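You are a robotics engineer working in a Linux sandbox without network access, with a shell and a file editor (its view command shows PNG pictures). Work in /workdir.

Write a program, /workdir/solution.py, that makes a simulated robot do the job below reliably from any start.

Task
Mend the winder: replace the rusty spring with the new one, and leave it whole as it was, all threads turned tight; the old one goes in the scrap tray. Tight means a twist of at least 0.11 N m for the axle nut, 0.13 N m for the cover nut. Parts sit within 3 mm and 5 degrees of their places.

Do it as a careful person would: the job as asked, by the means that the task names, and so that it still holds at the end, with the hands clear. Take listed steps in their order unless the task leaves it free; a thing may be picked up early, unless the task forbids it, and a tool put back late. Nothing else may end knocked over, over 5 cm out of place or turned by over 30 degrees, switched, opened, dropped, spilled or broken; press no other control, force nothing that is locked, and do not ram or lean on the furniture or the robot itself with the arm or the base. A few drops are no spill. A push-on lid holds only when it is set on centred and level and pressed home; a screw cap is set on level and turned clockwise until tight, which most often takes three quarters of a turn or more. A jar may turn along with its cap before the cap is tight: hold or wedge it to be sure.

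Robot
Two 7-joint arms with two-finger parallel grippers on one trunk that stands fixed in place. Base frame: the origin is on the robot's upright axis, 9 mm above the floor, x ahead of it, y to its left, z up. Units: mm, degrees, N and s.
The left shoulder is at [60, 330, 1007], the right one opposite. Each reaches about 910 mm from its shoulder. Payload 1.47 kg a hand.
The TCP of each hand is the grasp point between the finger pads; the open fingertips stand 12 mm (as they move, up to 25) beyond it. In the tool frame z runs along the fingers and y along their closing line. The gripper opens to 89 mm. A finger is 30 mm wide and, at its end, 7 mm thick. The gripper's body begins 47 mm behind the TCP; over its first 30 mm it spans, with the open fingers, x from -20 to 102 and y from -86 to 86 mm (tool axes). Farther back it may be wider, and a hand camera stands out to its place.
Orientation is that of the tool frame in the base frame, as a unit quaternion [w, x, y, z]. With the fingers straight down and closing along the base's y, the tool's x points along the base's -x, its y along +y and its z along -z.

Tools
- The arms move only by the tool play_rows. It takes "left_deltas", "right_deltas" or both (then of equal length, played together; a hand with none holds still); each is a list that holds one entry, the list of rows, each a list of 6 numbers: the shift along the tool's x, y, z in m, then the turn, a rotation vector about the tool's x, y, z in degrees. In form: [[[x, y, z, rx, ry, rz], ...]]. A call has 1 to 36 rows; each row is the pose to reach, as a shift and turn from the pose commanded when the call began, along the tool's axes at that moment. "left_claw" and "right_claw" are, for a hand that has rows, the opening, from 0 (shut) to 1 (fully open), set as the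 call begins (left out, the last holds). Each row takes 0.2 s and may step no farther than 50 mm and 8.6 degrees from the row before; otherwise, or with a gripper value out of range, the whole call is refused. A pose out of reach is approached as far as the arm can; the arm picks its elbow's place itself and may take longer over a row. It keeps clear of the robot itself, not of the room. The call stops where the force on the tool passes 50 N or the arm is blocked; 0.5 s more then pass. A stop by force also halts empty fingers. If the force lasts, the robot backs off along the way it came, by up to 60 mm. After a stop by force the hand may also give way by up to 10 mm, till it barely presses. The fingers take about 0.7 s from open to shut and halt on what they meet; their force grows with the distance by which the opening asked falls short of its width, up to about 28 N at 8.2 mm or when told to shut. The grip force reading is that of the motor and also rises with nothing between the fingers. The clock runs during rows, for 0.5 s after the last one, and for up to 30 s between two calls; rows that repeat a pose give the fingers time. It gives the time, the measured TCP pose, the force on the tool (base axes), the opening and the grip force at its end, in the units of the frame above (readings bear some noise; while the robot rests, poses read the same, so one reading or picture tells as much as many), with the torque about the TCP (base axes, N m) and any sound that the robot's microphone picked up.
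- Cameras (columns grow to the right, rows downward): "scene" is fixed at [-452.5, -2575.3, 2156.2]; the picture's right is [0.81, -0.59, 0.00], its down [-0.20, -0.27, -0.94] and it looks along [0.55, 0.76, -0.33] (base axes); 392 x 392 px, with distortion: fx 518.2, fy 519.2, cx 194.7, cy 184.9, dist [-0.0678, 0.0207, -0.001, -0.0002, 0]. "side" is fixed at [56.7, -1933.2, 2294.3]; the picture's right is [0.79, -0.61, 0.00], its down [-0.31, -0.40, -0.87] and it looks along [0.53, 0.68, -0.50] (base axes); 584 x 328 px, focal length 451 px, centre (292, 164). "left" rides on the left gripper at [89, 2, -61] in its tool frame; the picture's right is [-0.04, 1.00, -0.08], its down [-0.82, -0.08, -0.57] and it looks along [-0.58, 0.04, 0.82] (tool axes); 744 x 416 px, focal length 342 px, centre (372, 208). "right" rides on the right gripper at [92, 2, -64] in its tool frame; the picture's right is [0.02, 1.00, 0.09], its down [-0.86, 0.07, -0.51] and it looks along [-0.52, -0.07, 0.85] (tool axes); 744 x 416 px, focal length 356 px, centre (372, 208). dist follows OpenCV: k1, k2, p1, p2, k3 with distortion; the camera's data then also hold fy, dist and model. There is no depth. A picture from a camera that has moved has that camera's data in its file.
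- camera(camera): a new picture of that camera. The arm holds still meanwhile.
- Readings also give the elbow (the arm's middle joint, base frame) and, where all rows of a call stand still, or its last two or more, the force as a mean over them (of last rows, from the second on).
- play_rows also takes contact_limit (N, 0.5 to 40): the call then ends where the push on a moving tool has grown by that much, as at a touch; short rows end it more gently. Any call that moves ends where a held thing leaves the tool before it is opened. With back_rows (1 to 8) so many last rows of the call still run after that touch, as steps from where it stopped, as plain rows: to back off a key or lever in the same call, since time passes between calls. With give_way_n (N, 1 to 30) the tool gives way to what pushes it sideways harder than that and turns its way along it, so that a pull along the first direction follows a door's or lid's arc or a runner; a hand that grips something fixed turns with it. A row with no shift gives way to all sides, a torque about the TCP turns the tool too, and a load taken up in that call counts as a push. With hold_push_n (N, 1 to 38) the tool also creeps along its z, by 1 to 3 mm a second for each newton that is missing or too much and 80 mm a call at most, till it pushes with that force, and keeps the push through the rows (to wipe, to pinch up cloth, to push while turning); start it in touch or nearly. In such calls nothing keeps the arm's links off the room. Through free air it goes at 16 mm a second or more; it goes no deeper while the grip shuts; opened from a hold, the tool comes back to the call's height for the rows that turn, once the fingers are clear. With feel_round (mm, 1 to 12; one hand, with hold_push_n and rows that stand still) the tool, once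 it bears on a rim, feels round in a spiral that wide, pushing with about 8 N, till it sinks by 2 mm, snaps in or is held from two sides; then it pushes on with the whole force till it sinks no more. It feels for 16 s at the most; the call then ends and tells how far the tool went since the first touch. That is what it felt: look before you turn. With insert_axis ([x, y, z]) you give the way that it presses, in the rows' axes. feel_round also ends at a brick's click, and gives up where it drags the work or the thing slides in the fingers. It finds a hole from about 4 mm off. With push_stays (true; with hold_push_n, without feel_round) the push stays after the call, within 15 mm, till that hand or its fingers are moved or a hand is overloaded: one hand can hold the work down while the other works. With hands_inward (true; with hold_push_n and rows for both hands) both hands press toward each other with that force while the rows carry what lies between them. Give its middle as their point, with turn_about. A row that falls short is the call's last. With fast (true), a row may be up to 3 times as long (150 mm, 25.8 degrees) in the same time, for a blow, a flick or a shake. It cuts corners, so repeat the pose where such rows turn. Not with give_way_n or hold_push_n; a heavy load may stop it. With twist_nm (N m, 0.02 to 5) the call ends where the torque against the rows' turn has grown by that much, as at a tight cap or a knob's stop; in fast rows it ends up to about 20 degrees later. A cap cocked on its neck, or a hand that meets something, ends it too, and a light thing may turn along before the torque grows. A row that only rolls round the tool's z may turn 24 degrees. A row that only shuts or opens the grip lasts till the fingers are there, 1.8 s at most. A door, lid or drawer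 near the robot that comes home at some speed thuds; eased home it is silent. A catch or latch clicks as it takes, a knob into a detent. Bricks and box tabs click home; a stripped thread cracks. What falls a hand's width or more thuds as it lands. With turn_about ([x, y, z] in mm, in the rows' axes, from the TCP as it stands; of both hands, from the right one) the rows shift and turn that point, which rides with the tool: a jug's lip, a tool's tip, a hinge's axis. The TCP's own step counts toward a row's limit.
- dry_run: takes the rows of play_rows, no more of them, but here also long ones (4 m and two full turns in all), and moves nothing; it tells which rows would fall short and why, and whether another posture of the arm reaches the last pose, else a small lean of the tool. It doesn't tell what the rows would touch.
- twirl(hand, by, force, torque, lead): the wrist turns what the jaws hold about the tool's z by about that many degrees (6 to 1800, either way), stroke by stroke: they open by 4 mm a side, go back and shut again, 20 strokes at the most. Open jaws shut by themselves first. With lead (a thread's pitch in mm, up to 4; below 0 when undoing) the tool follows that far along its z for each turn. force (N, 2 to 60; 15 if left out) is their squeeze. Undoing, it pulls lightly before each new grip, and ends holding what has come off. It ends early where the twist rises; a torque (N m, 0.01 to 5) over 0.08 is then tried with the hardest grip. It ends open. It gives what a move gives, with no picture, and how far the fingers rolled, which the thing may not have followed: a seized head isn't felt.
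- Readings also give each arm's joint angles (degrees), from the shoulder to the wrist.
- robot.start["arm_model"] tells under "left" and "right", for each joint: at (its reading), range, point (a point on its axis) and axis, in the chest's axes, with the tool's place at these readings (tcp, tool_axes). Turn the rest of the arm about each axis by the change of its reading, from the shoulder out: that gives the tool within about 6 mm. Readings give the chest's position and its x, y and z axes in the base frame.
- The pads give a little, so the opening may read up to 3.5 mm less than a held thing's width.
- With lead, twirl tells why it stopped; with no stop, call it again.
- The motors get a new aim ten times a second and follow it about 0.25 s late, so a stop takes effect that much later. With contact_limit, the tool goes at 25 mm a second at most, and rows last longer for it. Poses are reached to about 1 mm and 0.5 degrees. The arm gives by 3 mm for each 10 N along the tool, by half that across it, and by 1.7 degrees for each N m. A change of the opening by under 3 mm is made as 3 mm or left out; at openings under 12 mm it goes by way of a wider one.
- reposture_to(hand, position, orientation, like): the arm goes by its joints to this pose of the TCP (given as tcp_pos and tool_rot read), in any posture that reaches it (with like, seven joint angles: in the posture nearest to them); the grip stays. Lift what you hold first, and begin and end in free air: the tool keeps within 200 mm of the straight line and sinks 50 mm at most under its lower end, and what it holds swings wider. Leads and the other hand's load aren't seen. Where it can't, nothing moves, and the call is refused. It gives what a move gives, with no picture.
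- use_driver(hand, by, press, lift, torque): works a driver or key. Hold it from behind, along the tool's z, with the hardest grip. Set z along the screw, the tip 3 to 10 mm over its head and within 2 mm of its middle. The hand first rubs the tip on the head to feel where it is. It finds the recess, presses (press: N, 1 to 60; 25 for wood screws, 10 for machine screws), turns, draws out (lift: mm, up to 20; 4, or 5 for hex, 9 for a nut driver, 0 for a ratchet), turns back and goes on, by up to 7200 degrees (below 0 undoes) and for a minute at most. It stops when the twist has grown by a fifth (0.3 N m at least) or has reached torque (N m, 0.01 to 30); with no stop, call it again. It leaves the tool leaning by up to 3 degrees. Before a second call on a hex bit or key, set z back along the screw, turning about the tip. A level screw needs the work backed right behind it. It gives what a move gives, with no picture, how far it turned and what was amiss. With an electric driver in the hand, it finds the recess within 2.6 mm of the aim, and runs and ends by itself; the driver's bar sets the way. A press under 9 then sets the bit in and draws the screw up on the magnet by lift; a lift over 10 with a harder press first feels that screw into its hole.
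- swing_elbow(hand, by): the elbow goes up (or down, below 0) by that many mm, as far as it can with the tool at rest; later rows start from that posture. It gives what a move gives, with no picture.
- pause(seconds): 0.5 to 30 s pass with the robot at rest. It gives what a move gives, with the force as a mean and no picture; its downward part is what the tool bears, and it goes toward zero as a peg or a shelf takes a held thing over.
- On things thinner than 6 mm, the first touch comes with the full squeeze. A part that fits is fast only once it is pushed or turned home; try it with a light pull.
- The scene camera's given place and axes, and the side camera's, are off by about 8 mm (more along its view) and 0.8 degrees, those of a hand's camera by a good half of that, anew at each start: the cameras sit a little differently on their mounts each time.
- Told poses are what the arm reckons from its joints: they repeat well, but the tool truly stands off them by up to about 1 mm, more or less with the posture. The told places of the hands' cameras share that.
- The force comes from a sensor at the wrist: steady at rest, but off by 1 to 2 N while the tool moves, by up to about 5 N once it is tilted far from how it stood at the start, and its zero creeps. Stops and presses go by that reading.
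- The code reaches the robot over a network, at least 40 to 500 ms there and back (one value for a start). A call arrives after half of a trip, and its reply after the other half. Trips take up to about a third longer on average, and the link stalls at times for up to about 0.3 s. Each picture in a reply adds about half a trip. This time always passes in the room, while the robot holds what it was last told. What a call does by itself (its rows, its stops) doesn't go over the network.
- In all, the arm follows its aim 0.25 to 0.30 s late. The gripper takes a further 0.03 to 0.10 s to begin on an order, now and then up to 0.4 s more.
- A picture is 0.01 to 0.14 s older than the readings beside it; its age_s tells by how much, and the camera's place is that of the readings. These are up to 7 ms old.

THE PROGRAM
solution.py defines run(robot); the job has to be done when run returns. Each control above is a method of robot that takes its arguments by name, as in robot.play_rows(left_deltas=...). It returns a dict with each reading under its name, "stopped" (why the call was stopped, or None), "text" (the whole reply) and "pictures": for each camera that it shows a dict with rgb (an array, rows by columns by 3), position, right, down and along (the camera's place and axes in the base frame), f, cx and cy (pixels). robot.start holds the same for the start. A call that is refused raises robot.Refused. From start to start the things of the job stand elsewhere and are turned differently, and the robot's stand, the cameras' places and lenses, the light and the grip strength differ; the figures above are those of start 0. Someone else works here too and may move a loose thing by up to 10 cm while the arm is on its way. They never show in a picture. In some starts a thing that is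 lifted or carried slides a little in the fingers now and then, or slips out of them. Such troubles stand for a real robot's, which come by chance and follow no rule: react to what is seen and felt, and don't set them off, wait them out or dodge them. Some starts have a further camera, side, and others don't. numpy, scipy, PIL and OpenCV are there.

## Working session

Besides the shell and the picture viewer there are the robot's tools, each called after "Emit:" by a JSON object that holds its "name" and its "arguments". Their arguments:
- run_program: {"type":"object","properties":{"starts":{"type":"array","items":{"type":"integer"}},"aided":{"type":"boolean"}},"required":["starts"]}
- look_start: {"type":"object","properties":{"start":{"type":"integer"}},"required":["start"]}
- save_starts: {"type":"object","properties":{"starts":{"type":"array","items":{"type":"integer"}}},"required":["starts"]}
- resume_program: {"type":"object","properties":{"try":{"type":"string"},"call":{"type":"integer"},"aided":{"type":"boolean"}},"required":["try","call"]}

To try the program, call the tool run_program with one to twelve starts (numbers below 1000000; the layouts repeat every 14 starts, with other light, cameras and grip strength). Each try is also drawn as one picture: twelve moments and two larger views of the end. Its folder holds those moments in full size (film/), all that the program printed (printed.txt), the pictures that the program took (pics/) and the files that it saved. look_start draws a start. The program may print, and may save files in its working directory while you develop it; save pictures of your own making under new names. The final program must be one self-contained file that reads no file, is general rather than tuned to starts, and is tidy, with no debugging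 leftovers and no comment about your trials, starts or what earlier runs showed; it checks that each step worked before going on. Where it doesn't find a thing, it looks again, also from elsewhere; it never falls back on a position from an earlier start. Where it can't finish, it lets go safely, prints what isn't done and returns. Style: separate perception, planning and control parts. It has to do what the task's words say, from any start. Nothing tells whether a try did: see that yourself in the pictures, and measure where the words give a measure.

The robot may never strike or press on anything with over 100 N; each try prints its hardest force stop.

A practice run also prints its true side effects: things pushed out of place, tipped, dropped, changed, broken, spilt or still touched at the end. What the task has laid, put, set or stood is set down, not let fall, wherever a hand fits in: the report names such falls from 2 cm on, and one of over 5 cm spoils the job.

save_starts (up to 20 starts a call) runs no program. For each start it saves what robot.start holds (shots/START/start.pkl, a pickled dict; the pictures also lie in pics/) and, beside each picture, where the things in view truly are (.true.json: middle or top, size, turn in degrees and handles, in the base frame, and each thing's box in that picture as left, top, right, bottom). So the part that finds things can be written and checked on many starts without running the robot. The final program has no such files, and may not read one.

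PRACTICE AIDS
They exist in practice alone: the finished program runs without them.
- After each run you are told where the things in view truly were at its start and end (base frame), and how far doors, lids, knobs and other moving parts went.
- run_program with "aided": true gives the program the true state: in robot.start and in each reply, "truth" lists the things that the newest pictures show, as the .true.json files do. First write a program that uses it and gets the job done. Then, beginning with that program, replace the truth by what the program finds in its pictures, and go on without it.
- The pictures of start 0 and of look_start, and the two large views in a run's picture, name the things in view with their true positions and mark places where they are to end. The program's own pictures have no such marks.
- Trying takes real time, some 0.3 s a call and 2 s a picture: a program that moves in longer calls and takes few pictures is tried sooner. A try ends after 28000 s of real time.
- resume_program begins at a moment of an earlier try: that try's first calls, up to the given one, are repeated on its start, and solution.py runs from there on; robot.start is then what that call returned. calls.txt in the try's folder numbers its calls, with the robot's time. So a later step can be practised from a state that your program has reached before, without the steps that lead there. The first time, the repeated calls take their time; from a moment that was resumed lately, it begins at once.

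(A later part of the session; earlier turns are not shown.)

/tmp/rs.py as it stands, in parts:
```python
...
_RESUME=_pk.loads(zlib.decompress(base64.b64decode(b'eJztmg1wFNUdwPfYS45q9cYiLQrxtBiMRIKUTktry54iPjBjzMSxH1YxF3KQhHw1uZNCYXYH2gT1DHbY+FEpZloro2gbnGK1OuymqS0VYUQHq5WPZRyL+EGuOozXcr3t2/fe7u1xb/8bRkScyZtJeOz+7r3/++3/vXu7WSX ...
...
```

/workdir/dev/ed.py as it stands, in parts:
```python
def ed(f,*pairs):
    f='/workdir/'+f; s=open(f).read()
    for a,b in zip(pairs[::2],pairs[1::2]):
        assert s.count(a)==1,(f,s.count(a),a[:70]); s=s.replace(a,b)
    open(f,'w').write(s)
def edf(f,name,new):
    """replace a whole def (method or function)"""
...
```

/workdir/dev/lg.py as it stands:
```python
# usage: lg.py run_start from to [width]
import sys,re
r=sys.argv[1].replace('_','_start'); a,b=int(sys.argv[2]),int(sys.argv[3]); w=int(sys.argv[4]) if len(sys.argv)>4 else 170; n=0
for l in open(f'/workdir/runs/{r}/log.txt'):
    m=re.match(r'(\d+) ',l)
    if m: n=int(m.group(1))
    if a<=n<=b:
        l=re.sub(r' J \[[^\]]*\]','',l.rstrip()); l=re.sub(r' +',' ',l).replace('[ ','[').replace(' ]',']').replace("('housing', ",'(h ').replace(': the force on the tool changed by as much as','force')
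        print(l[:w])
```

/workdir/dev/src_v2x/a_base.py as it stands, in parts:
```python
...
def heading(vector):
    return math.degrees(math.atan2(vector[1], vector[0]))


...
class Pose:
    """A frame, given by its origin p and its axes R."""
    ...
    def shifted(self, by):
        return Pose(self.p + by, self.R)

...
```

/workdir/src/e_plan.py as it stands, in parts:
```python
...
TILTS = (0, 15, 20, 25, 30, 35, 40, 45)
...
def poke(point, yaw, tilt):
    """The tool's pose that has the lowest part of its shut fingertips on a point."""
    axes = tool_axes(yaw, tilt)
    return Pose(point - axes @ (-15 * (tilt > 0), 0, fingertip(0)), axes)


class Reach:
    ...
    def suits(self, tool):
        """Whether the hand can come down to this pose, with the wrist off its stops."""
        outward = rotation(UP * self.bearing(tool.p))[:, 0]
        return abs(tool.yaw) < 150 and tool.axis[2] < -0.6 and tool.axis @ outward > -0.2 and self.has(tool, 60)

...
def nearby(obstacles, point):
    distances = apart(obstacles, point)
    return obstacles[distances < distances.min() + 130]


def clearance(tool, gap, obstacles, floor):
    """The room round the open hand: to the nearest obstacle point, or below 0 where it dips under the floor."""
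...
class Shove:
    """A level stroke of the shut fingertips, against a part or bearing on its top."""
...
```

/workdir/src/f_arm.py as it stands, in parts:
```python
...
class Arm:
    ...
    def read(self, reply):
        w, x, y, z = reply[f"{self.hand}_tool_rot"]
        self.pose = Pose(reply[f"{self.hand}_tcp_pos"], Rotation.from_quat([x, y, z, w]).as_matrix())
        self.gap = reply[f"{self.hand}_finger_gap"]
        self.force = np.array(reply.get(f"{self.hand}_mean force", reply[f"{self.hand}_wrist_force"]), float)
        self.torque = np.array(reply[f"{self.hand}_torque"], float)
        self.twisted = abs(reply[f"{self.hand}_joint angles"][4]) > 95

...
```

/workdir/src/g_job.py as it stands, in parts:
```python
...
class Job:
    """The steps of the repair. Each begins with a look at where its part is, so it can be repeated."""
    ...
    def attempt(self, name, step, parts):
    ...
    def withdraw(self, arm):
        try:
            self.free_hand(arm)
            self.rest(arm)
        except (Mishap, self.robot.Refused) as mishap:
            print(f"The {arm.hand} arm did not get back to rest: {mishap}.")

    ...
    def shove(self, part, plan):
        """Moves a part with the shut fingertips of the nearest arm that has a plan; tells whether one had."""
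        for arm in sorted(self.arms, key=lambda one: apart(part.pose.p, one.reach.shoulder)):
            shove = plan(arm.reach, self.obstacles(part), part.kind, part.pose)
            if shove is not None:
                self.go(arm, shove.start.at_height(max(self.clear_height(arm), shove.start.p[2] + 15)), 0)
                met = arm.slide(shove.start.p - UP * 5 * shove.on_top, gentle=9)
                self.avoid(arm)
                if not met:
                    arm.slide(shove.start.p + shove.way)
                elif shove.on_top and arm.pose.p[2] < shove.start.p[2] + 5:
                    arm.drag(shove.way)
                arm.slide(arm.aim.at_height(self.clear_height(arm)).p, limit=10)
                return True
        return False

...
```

```bash
cd /workdir && cat dev/sv.py; cat src/e_plan.py; cat src/b_shapes.py
```

```text
# usage: sv.py cols scale run_start:n,n,n ...
exec(open('/workdir/dev/off.py').read())
ims=[]
for a in sys.argv[3:]:
    r,ns=a.split(':'); r=r.replace('_','_start')
    for n in ns.split(','):
        v=load(f'runs/{r}/v{int(n):03d}.pkl'); s=float(sys.argv[2])
        im=cv2.resize(np.ascontiguousarray(v.rgb[::-1,::-1,::-1]),None,fx=s,fy=s,interpolation=cv2.INTER_AREA if s<1 else cv2.INTER_CUBIC)
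        cv2.putText(im,v.name+' '+v.d['who'].split('<')[0],(3,14),0,.45,(0,255,255),1); ims.append(im)
montage(ims,int(sys.argv[1]))
# ======================================================================================
# Planning
# ======================================================================================

TILTS = (0, 15, 20, 25, 30, 35, 40, 45)
FINGER_ROOM = 4.5  # between an open finger and the part
STROKE_ROOM = 7.5  # how far the fingers open to go back round a nut
PINCH_ROOM = 6.0  # how far they open round a nut that lies on its side
HAND_BODY = ((-22, 115), (-86, 86), (-120, -47))


def tool_axes(yaw, tilt):
    """Fingers down with the camera toward yaw, their tips leaning that way by tilt."""
    return rotation(UP * yaw) @ rotation((0, -tilt, 0)) @ np.diag([1.0, -1.0, -1.0])


def grasp(kind, foot, yaw, tilt):
    """The tool's pose for gripping an upright part; a tilted finger holds it by its low corner."""
    sin, cos = math.sin(math.radians(tilt)), math.cos(math.radians(tilt))
    behind = min(15 * cos, 3 * cos / max(sin, 1e-6))
    corner = Pose.level(foot, yaw) @ (-behind, 0, kind.tips - sin)
    axes = tool_axes(yaw, tilt)
    return Pose(corner - axes @ (-15, 0, fingertip(kind.width)), axes)


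def grasp_askew(kind, pose, yaw, tilt):
    """The same grip on a part that may lean."""
    return Pose(pose.p, tipping(pose.axis)) @ grasp(kind, (0, 0, 0), yaw, tilt)


def poke(point, yaw, tilt):
    """The tool's pose that has the lowest part of its shut fingertips on a point."""
    axes = tool_axes(yaw, tilt)
    return Pose(point - axes @ (-15 * (tilt > 0), 0, fingertip(0)), axes)


class Reach:
    """Where an arm can put its tool."""
    ARM, HAND, WRIST_OFFSET = 640.0, 246.8, 76.0

    def __init__(self, shoulder):
        self.shoulder = shoulder

    def bearing(self, point):
        return heading(point - self.shoulder)

    def spare(self, tool):
        """How much of the arm's length is left at this pose; below 0 it is out of reach."""
        x, y, z = (tool @ (0, 0, -self.HAND) - self.shoulder) @ tool.R
        return self.ARM - math.hypot(z, math.hypot(x, y) - self.WRIST_OFFSET)

    def has(self, tool, lift=0.0):
        return self.spare(tool) > 0 and self.spare(tool.raised(lift)) > 0

    def suits(self, tool):
        """Whether the hand can come down to this pose, with the wrist off its stops."""
        outward = rotation(UP * self.bearing(tool.p))[:, 0]
        return abs(tool.yaw) < 150 and tool.axis[2] < -0.6 and tool.axis @ outward > -0.2 and self.has(tool, 60)

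    def least_tilt(self, kind, foot, yaw, lift=60.0):
        """The least tilt at which a part can be gripped there and lifted, or None."""
        return next((tilt for tilt in TILTS if self.has(grasp(kind, foot, yaw, tilt), lift)), None)

    def covers(self, kind, feet, tilt):
        """Which of these points of one level are in easy reach for a part held with that tilt."""
        ahead = [(self.shoulder[0] + distance, self.shoulder[1], feet[..., 2].max()) for distance in range(400, 950, 5)]
        farthest = max(foot for foot in ahead if self.has(grasp(kind, foot, 0, tilt), 60))
        return apart(feet, self.shoulder) < apart(farthest, self.shoulder) - 10

    def station(self, distance, yaw, tilt):
        """A pose just under the shoulder's height; yaw counts toward the robot's middle."""
        yaw = -math.copysign(1, self.shoulder[1]) * yaw
        return Pose(Pose.level(self.shoulder, yaw) @ (distance, 0, -30), tool_axes(yaw, tilt))

    def rest(self):
        return self.station(560, 0, 0)

    def lookouts(self):
        return [self.station(distance, yaw, 22) for distance in (620, 540, 700) for yaw in (18, 40, -5)]

    def viewpoint(self, lens, target, distance, aside=0.0, least_tilt=20):
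        """A pose from which the camera, mounted at lens, looks down on the target."""
        for tilt in range(least_tilt, 61, 5):
            axes = tool_axes(self.bearing(target) + aside, tilt)
            tool = Pose(target - axes @ (lens @ (0, -0.08 * distance, distance)), axes)
            if self.has(tool):
                return tool
        return None


@dataclass
class Stroke:
    """How a nut is turned: with this tilt, between these two yaws of the tool."""
    tilt: float
    low: float
    high: float

    @property
    def middle(self):
        return (self.low + self.high) / 2

    @property
    def angle(self):
        return self.high - self.low


def plan_stroke(reach, kind, foot):
    """The most upright grip that leaves room for a useful stroke, or None."""
    if reach.has(grasp(kind, foot, 0, 0), 30):
        return Stroke(0, -150, 150)
    bearing = reach.bearing(foot)
    for wanted, tilt in itertools.product((55, 40, 25), TILTS[1:]):
        for half in range(70, wanted - 1, -5):
            if all(reach.has(grasp(kind, foot, bearing + yaw, tilt), 20) for yaw in (-half, 0, half)):
                return Stroke(tilt, bearing - half, bearing + half)
    return None


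def nearby(obstacles, point):
    distances = apart(obstacles, point)
    return obstacles[distances < distances.min() + 130]


def clearance(tool, gap, obstacles, floor):
    """The room round the open hand: to the nearest obstacle point, or below 0 where it dips under the floor."""
    ribs = [((-14, 14), sorted((s * gap / 2, s * (gap / 2 + 12))), (-20, fingertip(gap) - 8)) for s in (1, -1)]
    boxes = np.array([*finger_boxes(gap), *ribs, HAND_BODY])
    lowest = min((tool @ list(itertools.product(*box)))[:, 2].min() for box in boxes)
    if lowest < floor - 0.5:
        return lowest - floor
    local = (tool.inverse() @ obstacles)[:, None]
    return np.maximum(boxes[..., 0] - local, local - boxes[..., 1]).max(2).min()


@dataclass
class Grip:
    cost: float
    yaw: float
    tilt: float
    room: float


def plan_grip(reach, obstacles, floor, kind, pose, liked_yaw, least_tilt):
    """The best way to grip a loose part: upright, with room for the fingers and near a yaw. Or None."""
    grips, obstacles = [], nearby(obstacles, pose.p)
    for turn, tilt in itertools.product(range(-180, 180, 10), TILTS):
        yaw = wrapped(liked_yaw + turn)
        tool = grasp_askew(kind, pose, yaw, tilt)
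        if tilt >= least_tilt and reach.suits(tool):
            room = clearance(tool, kind.width + 2 * FINGER_ROOM, obstacles, floor)
            grips.append(Grip((tilt + tool.lean) / 2 + abs(turn) / 10 + max(0.0, 6 - room) ** 2, yaw, tilt, room))
    return min(grips, key=lambda grip: grip.cost, default=None)


def as_upright(kind, pose):
    """The kind and the pose of a lying nut, taken for a part that stands upright."""
    heights = (pose @ kind.outline[:, :3])[:, 2]
    return replace(kind, height=np.ptp(heights)), Pose(pose @ (UP * kind.height / 2)).at_height(heights.min())


@dataclass
class Pinch:
    """A grip on a lying nut, which is then carried like an upright part of this kind and pose."""
    tool: Pose
    kind: Kind
    pose: Pose


def plan_pinch(reach, obstacles, kind, pose):
    """The most upright pinch, across the knob or by the ends, that leaves the fingers room. Or None."""
    lying, foot = as_upright(kind, pose)
    across = [(replace(lying, tips=lying.height / 2 - depth), turn) for depth in (6, 3, -2) for turn in (0, 180)]
    by_ends = [(replace(lying, tips=lying.height - depth, width=kind.height), turn)
               for depth in (15, 8) for turn in (90, -90) if pose.lean > 75]
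    for tilt, (held, turn), ahead in itertools.product(TILTS, across + by_ends, (0, 6, -6, 12, -12)):
        tool = grasp(held, foot.p, heading(pose.axis) + turn, tilt) @ Pose((0 if tilt else ahead, 0, 0))
        if reach.suits(tool) and clearance(tool, held.width + PINCH_ROOM, nearby(obstacles, foot.p), 0) > 0.5:
            return Pinch(tool, held, foot)
    return None


@dataclass
class Shove:
    """A level stroke of the shut fingertips, against a part or bearing on its top."""
    start: Pose
    way: np.ndarray
    on_top: bool


def free_ways(obstacles, kind, pose, distances):
    """The level shifts by which a round part can slide without meeting anything."""
    middle = pose @ (UP * kind.height / 2)
    obstacles = obstacles[obstacles[:, 2] > kind.solid(pose, 0)[:, 2].min() + 3]
    least = np.minimum(apart(obstacles, middle) - 1, kind.radius + 1)
    ways = [rotation(UP * bearing) @ (distance, 0, 0) for distance in distances for bearing in range(0, 360, 15)]
    return [way for way in ways if all((apart(obstacles, middle + way * k / 8) > least).all() for k in range(9))]


def plan_shove(reach, obstacles, point, way, on_top):
    """The most upright shove from a point that leaves the fingers room, or None."""
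    obstacles = nearby(obstacles, point)
    stances = itertools.product(TILTS[::2], (0, 11, -11, 14, -14), (0, 5, -5), range(90, 450, 15))
    for tilt, ahead, aside, turn in stances:
        tool = poke(point, heading(way) + turn, tilt) @ Pose((0 if tilt else ahead, aside, 0))
        if reach.suits(tool) and all(clearance(tool.shifted(way * k / 4), 0, obstacles, 0) > 1 for k in range(5)):
            return Shove(tool, way, on_top)
    return None


def plan_righting(reach, obstacles, kind, pose):
    """A shove that tips a lying nut onto its collar, or else pushes or drags it to where it may be. Or None."""
    middle = pose @ (UP * kind.height / 2)
    for way in sorted(free_ways(obstacles, kind, pose, [16]), key=lambda way: way @ pose.axis):
        along = way / np.linalg.norm(way)
        height = kind.radius * (0.5 if along @ pose.axis < -0.6 else -0.4)
        shove = plan_shove(reach, obstacles, middle + UP * height - 30 * along, 42 * along, False)
        if shove is not None:
            return shove
    return plan_freeing(reach, obstacles, *as_upright(kind, pose))


def plan_freeing(reach, obstacles, kind, pose):
    """A shove that drags a part by its top to where the fingers have room round it, or None."""
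    ways = free_ways(obstacles, kind, pose, (15, 30, 45, 60))
    for way in sorted(ways, key=lambda way: -min(kind.radius + 25, apart(obstacles, pose.p + way).min())):
        shove = plan_shove(reach, obstacles, pose @ (UP * kind.height), way, True)
        grip = shove and plan_grip(reach, obstacles, 0, kind, pose.shifted(way), 0, 0)
        if grip and grip.room > 2:
            return shove
    return None


def footprint(kind, yaw):
    """The cells of the board's map that a part and the fingers round it need."""
    steps = np.arange(-42, 43) * BoardMap.CELL
    x, y = np.meshgrid(steps, steps)
    if kind is COVER:
        along, across, _ = np.moveaxis(np.stack([x, y, 0 * x], axis=-1) @ rotation(UP * yaw), -1, 0)
        return ((abs(along - MIDDLE) < 75 + 12) & (abs(across) < 54 + 12)).astype(np.uint8)
    return (np.hypot(x, y) < max(kind.radius + 12, kind.width / 2 + 24)).astype(np.uint8)


def plan_spot(board, free, reachable, kind, later, yaw, toward):
    """A spot for a part among the free and reachable cells of the board and near a point, or None.

    Room is left for the larger ones among the kinds that are to be laid down later.
    """
    free = free.astype(np.uint8)
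    larger = sorted((other for other in later if other.radius > kind.radius + 5), key=lambda other: -other.radius)
    for each in larger + [kind]:
        needed = footprint(each, yaw)
        fits = (cv2.erode(free, needed, borderValue=0) > 0) & reachable
        if not fits.any():
            continue
        distances = apart(board.points, toward if each is kind else board.centre)
        cell = np.unravel_index(np.where(fits, distances, np.inf).argmin(), fits.shape)
        if each is kind:
            return board.points[cell].copy()
        taken = np.zeros_like(free)
        taken[cell] = 1
        free[cv2.dilate(taken, needed[::-1, ::-1]) > 0] = 0
    return None


def plan_tumble(board, free, reach, obstacles, kind, hold):
    """The tool's pose that lays a held nut on its side at the near edge of the board, or None."""
    reachable = reach.covers(kind, board.points, 0)
    for aside in sorted(range(0, 500, 30), key=lambda aside: abs(aside - 350)):
        toward = reach.shoulder - (0, math.copysign(aside, reach.shoulder[1]), 0)
        foot = plan_spot(board, free, reachable, NEW_SPRING, [], 0, toward)
        if foot is not None:
            axes = tool_axes(reach.bearing(foot), 78)
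            tool = Pose(foot + UP * 17 - axes @ (hold @ (UP * kind.height / 2)), axes)
            if clearance(tool, OPEN, obstacles, 0) > 5:
                return tool
    return None


def carrying(tool, held, foot, yaw=None):
    """The tool's pose, at this yaw, that stands the held part upright on foot.

    held is the part's pose while the tool is at tool.
    """
    turn = tipping(held.axis).T
    upright = Pose(foot + turn @ (tool.p - held.p), turn @ tool.R)
    return upright if yaw is None else upright.swung(yaw - upright.yaw, foot)


# ======================================================================================
# Shapes of the things
# ======================================================================================
# An outline lists points on a thing's edges, one to a row: place (3), tangent (3),
# outward direction (3), shade (1 where the thing is lighter than what lies beyond the
# edge, -1 darker, 0 either) and foot (1 where the edge shows only from its own side).


def outline_rows(points, tangents, outward, shade, foot):
    ones = np.ones((len(points), 1))
    return np.hstack([points, tangents * ones, outward * ones, shade * ones, foot * ones])


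def line(a, b, outward, shade=0, spacing=4.0):
    a, b = np.array(a, float), np.array(b, float)
    length = np.linalg.norm(b - a)
    points = np.linspace(a, b, max(4, round(length / spacing)))
    return outline_rows(points, (b - a) / length, np.array(outward, float), shade, 0)


def ring(radius, z, shade=0, foot=0, centre=(0, 0)):
    angles = np.linspace(0, 2 * math.pi, round(14 + 2 * radius), endpoint=False)
    outward = np.stack([np.cos(angles), np.sin(angles), 0 * angles], axis=1)
    return outline_rows(outward * radius + [*centre, z], np.cross(UP, outward), outward, shade, foot)


def rectangle(a, b, z, shade=0, x=0.0, corner=3.0):
    return np.vstack([edge for s in (1, -1) for edge in (
        line((x + s * a, corner - b, z), (x + s * a, b - corner, z), (s, 0, 0), shade),
        line((x + corner - a, s * b, z), (x + a - corner, s * b, z), (0, s, 0), shade))])


def drum(radius, foot, top, bore):
    return np.vstack([ring(radius, top), ring(radius, foot, foot=1), ring(bore, top, -1)])


def fingertip(gap):
    """How far the fingertips stand beyond the TCP at this opening."""
    return math.sqrt(55.0 ** 2 - (gap / 2 - 8.9) ** 2) - 29.55


def finger_boxes(gap, margin=0.0):
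    """Boxes round the fingers and their knuckles in the tool frame, each as its three ranges."""
    tip, pad = fingertip(gap), gap / 2 - margin
    sizes = [(16.2 + margin, pad + 8 + 2 * margin, tip - 45, tip + margin), (19, pad + 32, tip - 75, tip - 36)]
    return [((-x, x), sorted((s * pad, s * y)), (z0, z1)) for x, y, z0, z1 in sizes for s in (1, -1)]


def finger_outline(gap):
    """The edges of the fingers as the hand's camera sees them, in the tool frame."""
    tip, edges = fingertip(gap) - 0.6, []
    for s in (1, -1):
        pad, back = s * gap / 2, s * (gap / 2 + 6.72)
        edges += [
            line((-14.3, pad, tip - 34), (-14.3, pad, tip - 4), (-1, 0, 0), -1, 2),
            line((-12, pad, tip - 0.5), (12, pad, tip - 0.5), (0, 0, 1), -1, 2),
            line((16.2, pad + 2 * s, tip - 1.75), (16.2, back - 1.2 * s, tip - 1.75), (0, 0, 1), -1, 0.6),
            line((16.2, back, tip - 16), (16.2, back, tip - 4.5), (0, s, 0), -1, 1.5)]
    return np.vstack(edges)


@dataclass(frozen=True)
class Thread:
    pitch: float
    turns: float
    tight: float  # the least twist that counts as tight

    @property
    def length(self):
        return self.pitch * self.turns

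    def lead(self, angle):
        return self.pitch * angle / 360


@dataclass(frozen=True, eq=False)
class Kind:
    """A kind of part. Its frame lies in its foot, on the axis by which it is gripped."""
    name: str
    outline: np.ndarray
    height: float
    width: float  # where the fingers take it
    tips: float  # the height of the fingertips in that grip
    entry: float  # the height over its seat at which its pin goes in
    face: tuple  # inner radius, outer radius and height of the face that marks it
    tint: tuple  # the least and the most tint of that face
    thread: Thread = None
    drums: tuple = ()  # the collar and the knob of a nut, which may come to lie on its side
    on_head: bool = False

    @property
    def radius(self):
        return apart(self.outline, (0, 0)).max()

    def solid(self, pose, margin=1.5):
        """Points that span the part, with a margin."""
        rim = self.outline[:, :3] + margin * self.outline[:, 6:9]
        return pose @ np.vstack([rim + UP * margin, rim * [1, 1, 0] - UP * margin])

    def knurled_outline(self, eye):
        """The rims and grooves of a nut, about its middle, that show from the point eye."""
        (collar, foot, neck), (knob, _, top) = np.subtract(self.drums, (0, self.height / 2, self.height / 2))
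        sight, bore = eye / np.linalg.norm(eye), self.face[0]
        head, shoulder, base = ring(knob, top - 0.4), ring(knob, neck + 0.4), ring(collar, foot)
        whole, halved = [], [head, shoulder, base]
        if sight[2] < -0.15:
            whole, halved = [shoulder, base, ring(bore, foot)[::3]], [head]
        elif sight[2] > 0.15:
            past_knob = apart(base[:, :3] + sight * (neck - foot) / sight[2], (0, 0)) > knob
            whole, halved = [head, ring(bore, top)[::3]], [shoulder, base[past_knob]]
        grooves = np.vstack([ring(knob, z) for z in np.linspace(neck + 2, top - 2, 3)])
        grooves[:, 3:6] = UP
        return np.vstack([*whole, *[rim[rim[:, 6:9] @ sight > 0.15] for rim in halved],
                          grooves[grooves[:, 6:9] @ sight > 0.65]])

    def stood_on_head(self):
        (collar, _, neck), (knob, _, top), bore = *self.drums, self.face[0]
        outline = np.vstack([ring(bore, top, -1), ring(collar, top), ring(knob, top - neck), ring(knob, 0, foot=1)])
        return replace(self, outline=outline, face=(bore, knob, top - neck), drums=(), on_head=True)


# The winder's frame lies on the board under the axle, with x along the housing.
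MIDDLE = 22.0
STUDS = ((-40.0, -41.0), (84.0, 41.0))
ROLLERS = ((72.0, -31.0), (72.0, 1.0))
WINDER_HEIGHT = 59.0
HOUSING_RIM = np.vstack([rectangle(74.8, 53.8, 15.7, 1, MIDDLE, 5), rectangle(72.1, 51.1, 15.7, -1, MIDDLE, 5)])
POSTS = [((0, 0), 4, 50), *[(stud, 5, 47) for stud in STUDS], *[(roller, 7, 29) for roller in ROLLERS]]
CHOCKS = [*[((x, y), (10, 5.5)) for x in (-28, 72) for y in (-60.5, 60.5)],
          *[((x, 0), (5.5, 12)) for x in (-59.5, 103.5)]]
HOUSING_BULK = np.vstack(
    [HOUSING_RIM[:, :3] - UP * depth for depth in (0, 7)]
    + [rectangle(*size, 10, corner=0)[:, :3] + (*centre, 0) for centre, size in CHOCKS]
    + [ring(radius, z, centre=centre)[:, :3] for centre, radius, top in POSTS for z in np.linspace(10, top, 4)])
COVER_RIM = rectangle(75, 54, 23, 1, MIDDLE)
COVER_TOP = np.vstack([COVER_RIM, ring(21, 41.5), ring(21, 23, foot=1)])

COVER = Kind("cover", np.vstack([COVER_TOP] + [ring(3.15, 23, -1, centre=stud) for stud in STUDS]),
             height=43, width=42, tips=26, entry=11, face=(21, 21, 41.5), tint=((-0.32, 0.11, -0.1), (0.0, 0.6, 1.0)))
COVER_NUT = Kind("cover nut", drum(9.65, 3.5, 12, 2.65), height=12, width=19.5, tips=2, entry=8,
                 face=(2.65, 9.65, 12), tint=((-0.6, 0.0, -3.0), (0.1, 0.9, -0.6)), thread=Thread(0.8, 5.4, 0.13),
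                 drums=((6.9, 0, 3.5), (9.65, 3.5, 12)))
AXLE_NUT = Kind("axle nut", drum(11.5, 3, 11, 3.05), height=11, width=23, tips=2, entry=8,
                face=(3.05, 11.5, 11), tint=((-0.4, 0.15, -1.2), (-0.04, 0.9, 1.0)), thread=Thread(1.0, 6.0, 0.11),
                drums=((8.2, 0, 3), (11.5, 3, 11)))
REEL = Kind("reel", np.vstack([drum(15.2, 15, 26, 4.3), ring(44, 15), ring(46, 0, foot=1)]),
            height=26, width=30, tips=17, entry=34,
            face=(15.2, 44, 15), tint=((-0.3, 0.08, -1.3), (0.0, 0.5, 0.1)))
NEW_SPRING = Kind("new spring", drum(25.6, 0, 11.8, 4.25), height=12, width=51, tips=2, entry=46,
                  face=(4.25, 25.6, 11.8), tint=((-0.4, 0.2, -0.9), (-0.1, 0.9, 0.5)))
RUSTY_SPRING = Kind("rusty spring", NEW_SPRING.outline, height=12, width=51, tips=2, entry=46,
                    face=NEW_SPRING.face, tint=((-0.06, -0.5, -1.8), (0.55, 0.35, -0.3)))

OVERTURNED = {nut: nut.stood_on_head() for nut in (COVER_NUT, AXLE_NUT)}
OVERTURNED.update({overturned: nut for nut, overturned in OVERTURNED.items()})
TOPPLED = 42.0  # the lean beyond which a nut lies on its side

TRAY = np.vstack([ring(9, z, centre=(x, y))[:, :3] for x in (-38.5, 38.5) for y in (-38.5, 38.5) for z in (0, 23)])
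TRAY_RIM = np.vstack([rectangle(46, 46, z) for z in (8, 16, 24)])[:, :3]
TRAY_REDNESS = 0.4
TRAY_FLOOR = 4.0
BOARD_THICKNESS = 15.0


def closed_outline(eye):
    """The edges of the cover on its housing from the point eye; a wall seen at a glance shows only by its foot."""
    outline = COVER_TOP.copy()
    rim = outline[:len(COVER_RIM)]
    sight = eye - rim[:, :3]
    slant = (sight * rim[:, 6:9]).sum(1) / np.linalg.norm(sight, axis=1)
    rim[(slant > 0) & (slant < 0.14), 2] = -16
    return outline
```

```bash
cd /workdir && python dev/sv.py 2 1 049_1:12,13,16,89 && ls -t view | head -2
```

```text
a.png
e2.png
```

View /workdir/view/a.png

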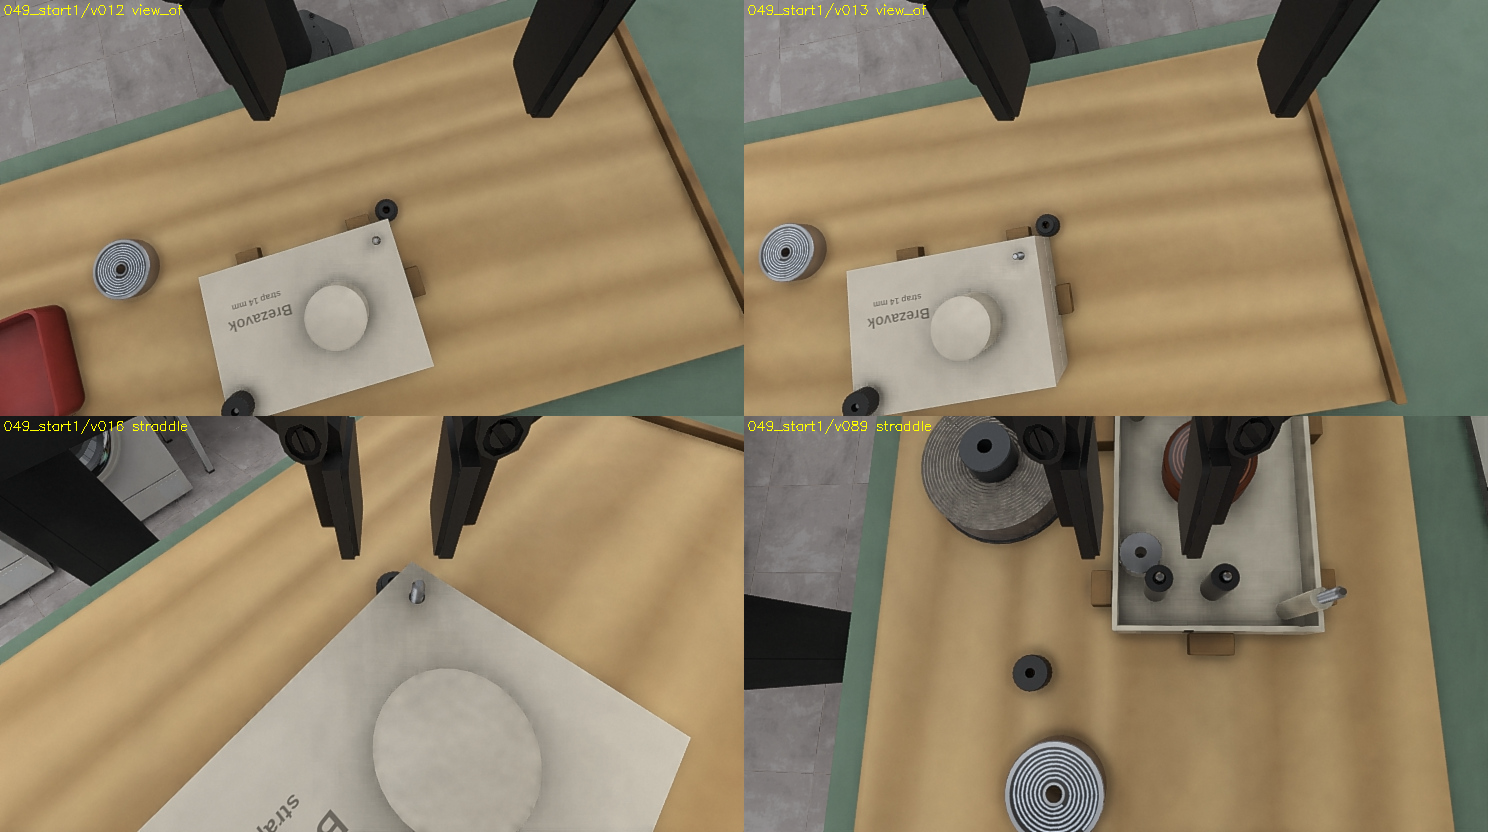

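```bash
cd /workdir && python dev/lg.py 049_1 433 460 200; cat src/f_arm.py; cat dev/cov.py
```

```text
433 t759 L _drop<<lambda><_mend [726.5 108.7 834.5] y2.2 l0.3 g36.3 F [-0.5 -0.1 -0.2] Tz0.02
 DROP axle nut at [6.3 -5. 55.3]
## 12 drop axle nut call 433 t 758.7 cpu 59
434 t761 L move<go<view_of [678.9 135.5 913.3] y-18.5 l20.2 g88.7 F [-0.2 -0.4 -0.7] Tz0.04
435 PIC v085 view_of<find<_drop (h [731.0, 93.0, 777.0], -88.0, 0)
 FELL axle nut 0 [54.3 -38.4 3.9]
436 t762 L move<go<view_of [676.1 205.3 913.] y-12.3 l19.9 g88.7 F [-0.3 -0.4 -0.7] Tz0.04
437 PIC v086 view_of<find<_drop (h [731.0, 93.0, 777.0], -88.0, 0)
 = search axle nut [692.8 59.4 753.2] y0.1 l0.0 true [693. 59. 755.5] y105 tilt 0 ERR [-0.2 0.4 -2.3]
 grip L 66 y-88 t30 room0.8
 grip R 92 y82 t25 room-1.7
 shove plan_freeing (array([704.7, 61.4, 788.9]), 'y-15 l0', array([43.5, 11.6, 0.]))
438 t767 L move<go<shove [704.3 61. 837.3] y-15.1 l0.2 g0.0 F [-0.4 -0.1 -0.5] Tz0.01
439 t770 L slide<shove<pick_loose [705.4 60.7 795.9] y-15.1 l0.1 g0.0 F [-0.5 -0.1 0.1] Tz0.02 STOP 11 force was asked; the comma
440 t772 L slide<shove<pick_loose [704.5 61.5 837.3] y-15.1 l0.2 g0.0 F [-0.6 -0.2 -0.6] Tz0.01
!! While trying to drop axle nut: the fingers had no room round the axle nut.
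441 t775 L move<go<view_of [648.1 90.9 890.8] y-22.9 l20.1 g88.7 F [-0.2 -0.5 -0.6] Tz0.04
442 PIC v087 view_of<find<_drop (h [731.0, 93.0, 777.0], -88.0, 0)
443 t777 L move<go<view_of [644.4 160.1 890.2] y-17.0 l20.0 g88.7 F [-0.4 -0.4 -0.7] Tz0.05
444 PIC v088 view_of<find<_drop (h [731.0, 93.0, 777.0], -88.0, 0)
 = search axle nut [693.1 59.5 754.3] y0.1 l0.0 true [693. 59. 755.5] y105 tilt 0 ERR [0.1 0.5 -1.2]
 grip L 59 y-88 t20 room0.5
 grip R 91 y82 t15 room-2.3
 shove plan_freeing None
 shove plan_freeing None
445 t782 L move<go<straddle [692.3 62.3 826.5] y-88.0 l19.9 g31.9 F [-0.6 0. 0.] Tz0.05
446 PIC v089 straddle<pick<pick_loose (h [731.0, 93.0, 777.0], -88.0, 0)
 = spot10 z754 axle nut [693.3 59.8 754.3] y0.0 l0.0 true [693. 59. 755.5] y105 tilt 0 ERR [0.3 0.8 -1.2]
 = measure axle nut [693.3 59.8 754.3] y0.0 l0.0 true [693. 59. 755.5] y105 tilt 0 ERR [0.3 0.8 -1.2]
447 t783 L move<straddle<pick [693.3 63.3 819.4] y-88.0 l20.0 g31.9 F [-0.7 0. 0.1] Tz0.05
448 t785 L slide<straddle<pick [693.2 62.4 784.4] y-88.1 l20.1 g31.9 F [-0.6 0. -0.2] Tz0.05
449 t787 L grip<close_on<pick [693.2 62.4 784.7] y-88.1 l20.0 g31.9 F [-0.6 -0.1 -0.1] Tz0.04
450 t793 L grip<close_on<pick [692.9 62.6 784.7] y-87.5 l20.2 g30.1 F [-2.6 0.7 0.3] Tz0.23
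!! While trying to drop axle nut: the fingers missed the axle nut.
451 t794 L grip<free_hand<_mend [692.9 62.6 784.6] y-87.5 l20.2 g38.8 F [-0.6 -0.1 -0.1] Tz0.03
452 t797 L slide<free_hand<_mend [693.4 62.4 837.9] y-88.1 l20.2 g38.8 F [-0.5 -0.4 -0.5] Tz0.04
453 t799 L move<go<view_of [648.6 90.3 892.7] y-23.1 l20.0 g88.3 F [-0.1 -0.3 -0.4] Tz0.04
454 PIC v090 view_of<find<_drop (h [731.0, 93.0, 777.0], -88.0, 0)
455 t801 L move<go<view_of [645.2 160.2 892.6] y-17.1 l20.1 g88.3 F [-0.3 -0.6 -0.4] Tz0.05
456 PIC v091 view_of<find<_drop (h [731.0, 93.0, 777.0], -88.0, 0)
 = search axle nut [693. 59.4 753.9] y0.0 l0.0 true [693. 60. 755.5] y105 tilt 0 ERR [-0. -0.6 -1.6]
 grip L 61 y-88 t20 room0.3
 grip R 94 y82 t30 room-1.5
 shove plan_freeing None
 shove plan_freeing None
457 t806 L move<go<straddle [693.3 61.7 827.2] y-87.8 l19.9 g32.5 F [-0.4 -0.5 0.] Tz0.03
458 PIC v092 straddle<pick<pick_loose (h [731.0, 93.0, 777.0], -88.0, 0)
 = spot10 z754 axle nut [693.1 59.9 753.9] y0.0 l0.0 true [693. 60. 755.5] y105 tilt 0 ERR [0.1 -0.1 -1.6]
 = measure axle nut [693.1 59.9 753.9] y0.0 l0.0 true [693. 60. 755.5] y105 tilt 0 ERR [0.1 -0.1 -1.6]
459 t807 L move<straddle<pick [693.3 62.6 818.6] y-87.8 l19.9 g32.5 F [-0.4 -0.2 0.1] Tz0.04
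460 t809 L slide<straddle<pick [693. 63.1 784.3] y-87.8 l19.9 g32.5 F [-0.4 0. 0.] Tz0.04
# ======================================================================================
# Control
# ======================================================================================

OPEN = 89.0
TORQUE_MARGINS = (0.08, 0.07, 0.06, 0.05, 0.04, 0.03, 0.02)  # sought beyond tight; less each time the pads slip
JAM_TORQUE = 0.15
WORK_POSTURE = (0.0, 15.0, 0.0, 95.0, 0.0, 68.0, 0.0)


class Mishap(Exception):
    """A step didn't work, and may be tried again."""


class Failure(Exception):
    """The job can't go on."""


class Arm:
    """One arm with its gripper and camera."""

    def __init__(self, robot, hand):
        self.robot, self.hand = robot, hand
        start = robot.start
        self.reach = Reach(np.add(start["chest position"], start["arm_model"][hand]["point"][1]))
        self.read(start)
        self.aim = self.pose
        self.lens = self.pose.inverse() @ camera_pose(start["pictures"][hand])
        self.mount = mount_from_fingers(View(start["pictures"][hand], self.pose, self.gap, np.zeros(6)))
        self.part = None  # the part in the hand,
        self.hold = None  # and its pose in the tool frame

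    def read(self, reply):
        w, x, y, z = reply[f"{self.hand}_tool_rot"]
        self.pose = Pose(reply[f"{self.hand}_tcp_pos"], Rotation.from_quat([x, y, z, w]).as_matrix())
        self.gap = reply[f"{self.hand}_finger_gap"]
        self.force = np.array(reply.get(f"{self.hand}_mean force", reply[f"{self.hand}_wrist_force"]), float)
        self.torque = np.array(reply[f"{self.hand}_torque"], float)
        self.twisted = abs(reply[f"{self.hand}_joint angles"][4]) > 95

    def look(self):
        picture = self.robot.camera(camera=self.hand)["pictures"][self.hand]
        mount = np.zeros(6) if self.mount is None else self.mount
        return View(picture, camera_pose(picture) @ self.lens.inverse(), self.gap, mount)

    def unfold(self):
        """Goes to rest in the posture that puts the camera on the far side of the hand."""
        goal = self.reach.rest()
        x, y, z, w = Rotation.from_matrix(goal.R).as_quat().tolist()
        self.read(self.robot.reposture_to(hand=self.hand, position=goal.p.tolist(), orientation=[w, x, y, z],
                                          like=list(WORK_POSTURE)))
        self.aim = self.pose

    def play(self, path, gap=None, **options):
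        """Plays a list of poses; tells whether the call was stopped."""
        steps = [self.aim.inverse() @ pose for pose in path]
        options[f"{self.hand}_deltas"] = [[np.r_[step.p / 1000, rotation_vector(step.R)].tolist() for step in steps]]
        if gap is not None:
            options[f"{self.hand}_claw"] = min(1.0, max(0.0, gap / OPEN))
        reply = self.robot.play_rows(**options)
        self.read(reply)
        self.aim = self.pose if reply["stopped"] or "hold_push_n" in options else path[-1]
        return bool(reply["stopped"])

    def move(self, *goals, gap=None):
        """Goes through free air from goal to goal, easing into and out of each leg."""
        path, start = [], self.aim
        for goal in goals:
            turn = goal.yaw - start.yaw  # the long way round if need be, as the wrist has its stop behind
            change = start.toward(goal.swung(-turn, goal.p))
            length, angle = np.linalg.norm(change[:3]), math.hypot(turn, np.linalg.norm(change[3:]))
            count = math.ceil(max(1, length / 30, math.sqrt(length / 4), angle / 10))
            for share in (1 - np.cos(np.linspace(0, math.pi, count + 1)[1:])) / 2:
                pose = start.nudged(change * share)
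                path.append(pose.swung(turn * share, pose.p))
            start = goal
        for first in range(0, len(path), 36):
            if self.play(path[first:first + 36], gap, fast=True):
                self.check_load()
                raise Mishap("a move was stopped")
        self.check_load()
        error = self.aim.toward(self.pose)
        if np.linalg.norm(error) < 3:
            self.aim = self.aim.nudged(0.35 * error)  # takes out a lasting offset, but not the scatter
            return
        self.aim = self.pose
        self.slide(goals[-1].p)
        if np.linalg.norm(goals[-1].toward(self.pose)) > 5:
            raise Mishap("a move fell short")

    def travel(self, goal, clear, gap=None):
        """Goes up, across with the TCP at least at the height clear, and down to the goal."""
        corners = [pose.at_height(clear) for pose in (self.aim, goal) if pose.p[2] < clear - 1]
        self.move(*corners, goal, gap=gap)

    def grip(self, gap):
        self.play([self.aim] * 3, gap)

    def slide(self, point, limit=3.0, gentle=0.0):
        """Goes straight to a point, the last gentle mm slowly; tells whether it met something."""
        way = point - self.aim.p
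        path, length = [], np.linalg.norm(way)
        left = length
        while left > 0.01:
            left -= min(left, 1.2) if left < gentle + 1.2 else min(5.0, left - gentle)
            path.append(self.aim.shifted(way * (1 - left / length)))
        met = any(self.play(path[first:first + 36], contact_limit=limit) for first in range(0, len(path), 36))
        self.check_load()
        return met

    def press(self, feel=0):
        """Presses the held part down lightly, and feels round so many mm for its hole."""
        spiral = {"feel_round": feel} if feel else {}
        self.play([self.aim] * 5, hold_push_n=5 if feel else 7, insert_axis=(-UP @ self.aim.R).tolist(), **spiral)
        self.check_load()

    def stand_off(self, gap):
        """Opens wide and rises a little to find the arm's aim again, which a press leaves some mm off."""
        self.grip(gap)
        self.play([self.aim.raised(5)] * 3)
        self.aim = self.pose

    def drag(self, way):
        """Goes a level way while pressing down lightly."""
        path = [self.aim] * 5 + [self.aim.shifted(way * share) for share in np.linspace(0, 1, 10)]
        self.play(path, hold_push_n=5, insert_axis=(-UP @ self.aim.R).tolist())

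    def swing(self, axis, angle, rise=0.0, gap=None, pace=25.0, **options):
        """Turns about the vertical through a point, after setting the fingers if a gap is given."""
        count = max(1, math.ceil(abs(angle) / pace))
        shares = np.arange(0 if gap is not None else 1, count + 1) / count
        path = [self.aim.swung(angle * share, axis).raised(rise * share) for share in shares]
        return self.play(path, gap, fast=pace > 8.5, **options)

    def relieve(self, free_force, tolerance=1.2):
        """Gives way sideways till the gripped thing no longer pushes on the hand."""
        for _ in range(4):
            push = (self.force - free_force) * (1, 1, 0)
            if np.linalg.norm(push) < tolerance:
                break
            self.play([self.aim.shifted(np.clip(0.18 * push, -1.5, 1.5))] * 3)

    def twist(self, axis):
        """The torque on the tool about the vertical through a point."""
        return self.torque[2] + np.cross(self.pose.p - axis, self.force)[2] / 1000

    def holds(self, kind):
        return abs(self.gap - kind.width) < 3.5

    def check_load(self):
        if self.part is not None and not self.holds(self.part.kind):
            part, self.part = self.part, None
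            part.pose = self.pose @ self.hold
            raise Mishap(f"the {part.kind.name} slipped out")


# planner coverage for fallen nuts
exec(open('/workdir/dev/off.py').read())
import time
st=pickle.load(open('shots/0/start.pkl','rb'))
RE=[Reach(np.add(st["chest position"], st["arm_model"][h]["point"][1])) for h in ('left','right')]
def winders():
    out=[]
    for f in sorted(glob.glob('runs/03[26]_*/state03.pkl')):
        d=pickle.load(open(f,'rb')); out.append(Pose(d['winder'][0],np.array(d['winder'][1])))
    return out
def obst(state):
    o=[HOUSING_BULK,Pose((0,0,4))@NEW_SPRING.outline[:,:3]]
    if state!='bare': o.append(Pose((0,0,16))@REEL.outline[:,:3])
    if state=='closed': o.append(Pose((0,0,16))@COVER.outline[:,:3])
    return np.vstack(o)
def inside(P,state):
    x,y,z=P.T; ax,ay=abs(x-MIDDLE),abs(y); r=np.hypot(x,y)
    hit=(ax<75)&(ay<54)&(z<(39 if state=='closed' else 16))&((ax>72)|(ay>51)|(state=='closed'))
    for (cx,cy),(a,b) in CHOCKS: hit|=(abs(x-cx)<a)&(abs(y-cy)<b)&(z<10)
    for c,rad,top in POSTS: hit|=(apart(P,c)<rad-.5)&(z<top)
    hit|=(r<25.6)&(z<16)
    if state!='bare': hit|=(r<45)&(z>16)&(z<31)
    return hit.any()
def sample(rng,state,lying,where):
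    kind=COVER_NUT if state=='closed' else AXLE_NUT
    pts=np.vstack([ring(r*k,z)[:,:3] for r,a,b in kind.drums for z in np.linspace(a,b,4) for k in (1,.7,.4)])
    while True:
        xy=(MIDDLE+rng.uniform(-110,110),rng.uniform(-90,90)); isin=abs(xy[0]-MIDDLE)<73 and abs(xy[1])<52
        if isin!=(where=='in'): continue
        z=4*isin; b=rng.uniform(0,360)
        P=Pose((*xy,z+kind.radius),rotation(UP*b)@rotation((0,90,0)))@Pose(-UP*kind.height/2) if lying else Pose((*xy,z))
        if inside(P@pts,state): continue
        d=rotation(UP*(b+90+rng.normal()*35))[:,0]
        for k in range(40):
            if inside(P.shifted(d)@pts,state): return kind,P
            P=P.shifted(d)
        if rng.random()<.15: return kind,P
def decide(W,state,kind,P):
    O=W@obst(state); P=W@P; re=sorted(RE,key=lambda r:apart(r.shoulder,P.p))
    if P.lean>TOPPLED:
        x,y,_=W.inverse()@P.p
        if abs(x-MIDDLE)<73 and abs(y)<52:
            p=plan_pinch(re[0],O,kind,P)
            if p: return 'pinch%d'%p.kind.width
        for r in re:
            s=plan_righting(r,O,kind,P)
            if s: 
                al=s.way@P.axis/np.linalg.norm(s.way)
                return ('top' if s.on_top else 'side')+('R' if al<-.6 else 'H' if al>.6 else 'roll')
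        return 'none'
    gs=[g for g in (plan_grip(r,O,W.p[2],kind,P,0,0) for r in re) if g]
    if not gs: return 'far'
    g=min(gs,key=lambda g:g.cost)
    if g.room>=2: return 'grip'
    if any(plan_freeing(r,O,kind,P) for r in re): return 'free'
    return 'tight' if g.room>=0 else 'none'
if __name__=='__main__':
    from collections import Counter
    Ws=winders(); N=int(sys.argv[1]); ims=[]
    for lying in [int(c) for c in sys.argv[2]]:
        for state,where in (('closed','out'),('reel','out'),('reel','in'),('bare','in'))[2*(len(sys.argv)>3):]:
            rng=np.random.default_rng(1); c=Counter(); t=time.time(); tm=0
            im=np.full((400,500,3),255,np.uint8); px=lambda p:(int(250+(p[0]-MIDDLE)*2),int(200-p[1]*2))
            for p in obst(state): cv2.circle(im,px(p),1,(90,90,90),-1)
            for i in range(N):
                kind,P=sample(rng,'reel' if state=='bare' else state,lying,where); t1=time.time(); r=decide(Ws[i%len(Ws)],state,kind,P); c[r]+=1; tm=max(tm,time.time()-t1)
                h=cv2.convexHull(np.array([px(p) for p in kind.solid(P,0)],np.int32))
                cv2.polylines(im,[h],True,(0,0,255) if r in('none','far') else (0,160,255) if r=='tight' else (190,235,190),1)
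            print(lying,state,where,dict(c),'%.0fs max %.1f'%(time.time()-t,tm),flush=True); ims.append(im)
    montage(ims,2 if len(ims)==4 else 4)
```

```bash
cd /workdir && cat dev/r4009.sh dev/rs.py dev/ed.py; grep -n "def _restore\|def _save\|def _att\|RESUME" -A12 dev/harness.py | head -90
```

```text
cd /workdir; python dev/rs.py 039_4009 4 40 /tmp/x.py; cat >> solution.py <<'END'
_steps0=Job.steps
Job.steps=lambda j:_steps0(j)[:5]
END
# usage: rs.py run_start k [count] -> builds solution.py that resumes at step k
import sys,pickle,os,zlib,base64
r=sys.argv[1].replace('_','_start'); d=pickle.load(open(f'/workdir/runs/{r}/state{int(sys.argv[2]):02d}.pkl','rb')); d['count']=int(sys.argv[3]) if len(sys.argv)>3 else 99
extra=open(sys.argv[4]).read() if len(sys.argv)>4 else ''
open('/tmp/rs.py','w').write('import zlib,base64\n_RESUME=_pk.loads(zlib.decompress(base64.b64decode(%r)))\n'%base64.b64encode(zlib.compress(pickle.dumps(d)))+extra)
os.system('sh /workdir/dev/build.sh /tmp/rs.py'); print('try',r,'call',d['n'])
def ed(f,*pairs):
    f='/workdir/'+f; s=open(f).read()
    for a,b in zip(pairs[::2],pairs[1::2]):
        assert s.count(a)==1,(f,s.count(a),a[:70]); s=s.replace(a,b)
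    open(f,'w').write(s)
def edf(f,name,new):
    """replace a whole def (method or function)"""
    import re
    f='/workdir/'+f; s=open(f).read(); m=re.search(r'^( *)def %s\('%name,s,re.M); assert m,name
    ind=len(m.group(1)); rest=s[m.end():]; e=re.search(r'\n\n+(?= {0,%d}\S)|\n*\Z'%ind,rest)
    new=new.strip('\n')
    s=s[:m.start()]+new+rest[e.start():] if new else s[:m.start()]+rest[e.end():]
    open(f,'w').write(s)
74:_RESUME=None
75-_d=lambda P:None if P is None else (P.p.tolist(),P.R.tolist())
76-_u=lambda d:None if d is None else Pose(d[0],np.array(d[1]))
77-def _state(j):
78-    if j.winder is None: return None
79-    return dict(k=_S['k'],n=_S['n'],main=j.main.hand,winder=_d(j.winder),level=j.level,tray=_d(j.tray),parts=[_d(p.pose) for p in j.stack+[j.old,j.new]],
80-        centre=j.board.centre.tolist(),bare=np.packbits(j.board.bare).tobytes(),arms=[dict(shoulder=a.reach.shoulder.tolist(),aim=_d(a.aim),lens=_d(a.lens),mount=a.mount.tolist(),gap=a.gap) for a in j.arms])
81:def _restore(j,d):
82-    _S['n']=d['n']; j.main=[a for a in j.arms if a.hand==d['main']][0]; j.winder=_u(d['winder']); j.level=d['level']; j.tray=_u(d['tray'])
83-    for p,q in zip(j.stack+[j.old,j.new],d['parts']): p.pose=_u(q)
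84-    b=j.board=BoardMap.__new__(BoardMap); b.centre=np.array(d['centre']); st=np.arange(-round(b.SPAN/b.CELL),round(b.SPAN/b.CELL)+1)*b.CELL; x,y=np.meshgrid(st,st); b.points=np.stack([x,y,0*x],-1)+b.centre
85-    b.bare=np.unpackbits(np.frombuffer(d['bare'],np.uint8))[:x.size].reshape(x.shape)>0; b.wood=b.bare.copy()
86-_init0=Arm.__init__
87-def _init(a,robot,hand):
88:    if not _RESUME: return _init0(a,robot,hand)
89:    d=_RESUME['arms'][hand=='right']; a.robot,a.hand=robot,hand; a.reach=Reach(np.array(d['shoulder'])); a.aim=a.pose=_u(d['aim']); a.lens=_u(d['lens']); a.mount=np.array(d['mount']); a.gap=d['gap']; a.part=a.hold=None; a.twisted=False; a.force=a.torque=np.zeros(3)
90-Arm.__init__=_init
91-_att0=Job.attempt
92:def _att(s,name,*a):
93-    _S['k']=_S.get('k',-1)+1
94:    if _RESUME:
95:        if _S['k']<_RESUME['k']: return
96:        if _S['k']>=_RESUME['k']+_RESUME['count']: return
97:        if _S['k']==_RESUME['k']: _restore(s,_RESUME)
98-    _pk.dump(_state(s),open('state%02d.pkl'%_S['k'],'wb'))
99-    _S['job']=s; _S['step']=name; _L('##',_S['k'],name,'call',_S['n'],'t',_S['t'],'cpu %.0f'%_time.process_time()); return _att0(s,name,*a)
100-Job.attempt=_att
101-_run=run
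102-def run(robot):
103-    try: _run(_Robot(robot))
104-    except Exception: _L(_tb.format_exc()); _print(_tb.format_exc()[-150:])
```

```bash
cd /workdir && python - <<'E'
exec(open('dev/ed.py').read())
edf('src/e_plan.py','plan_shove','''
def plan_shove(reach, obstacles, point, way, on_top):
    """The most upright shove from a point that leaves the fingers ample room, or else a little. Or None."""
    obstacles = nearby(obstacles, point)
    stances = itertools.product((3.5, 1), TILTS[::2], (0, 11, -11, 14, -14), (0, 5, -5), range(90, 450, 15))
    for room, tilt, ahead, aside, turn in stances:
        tool = poke(point, heading(way) + turn, tilt) @ Pose((0 if tilt else ahead, aside, 0))
        if reach.suits(tool) and all(clearance(tool.shifted(way * k / 4), 0, obstacles, 0) > room for k in range(5)):
            return Shove(tool, way, on_top)
    return None
''')
ed('src/g_job.py','elif shove.on_top and arm.pose.p[2] < shove.start.p[2] + 5:','elif shove.on_top and arm.pose.p[2] < shove.start.p[2] + 9:')
E
cat > dev/rk.sh <<'E'
# usage: rk.sh run_start step part_index  -> resume: clear that part
cd /workdir; cat > /tmp/rk.py <<END
def _mend(j):
    _S['k']=_RESUME['k']-1
    part=j.parts[$3]; part.astray=True
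    try: j.attempt('clear',j.remove,(part,))
    finally:
        for a in j.arms: j.withdraw(a)
    return []
Job.mend=_mend
END
python dev/rs.py $1 $2 99 /tmp/rk.py
E
sh dev/rk.sh 049_1 3 0
```

```text
2104 solution.py
try 049_start1 call 72
```

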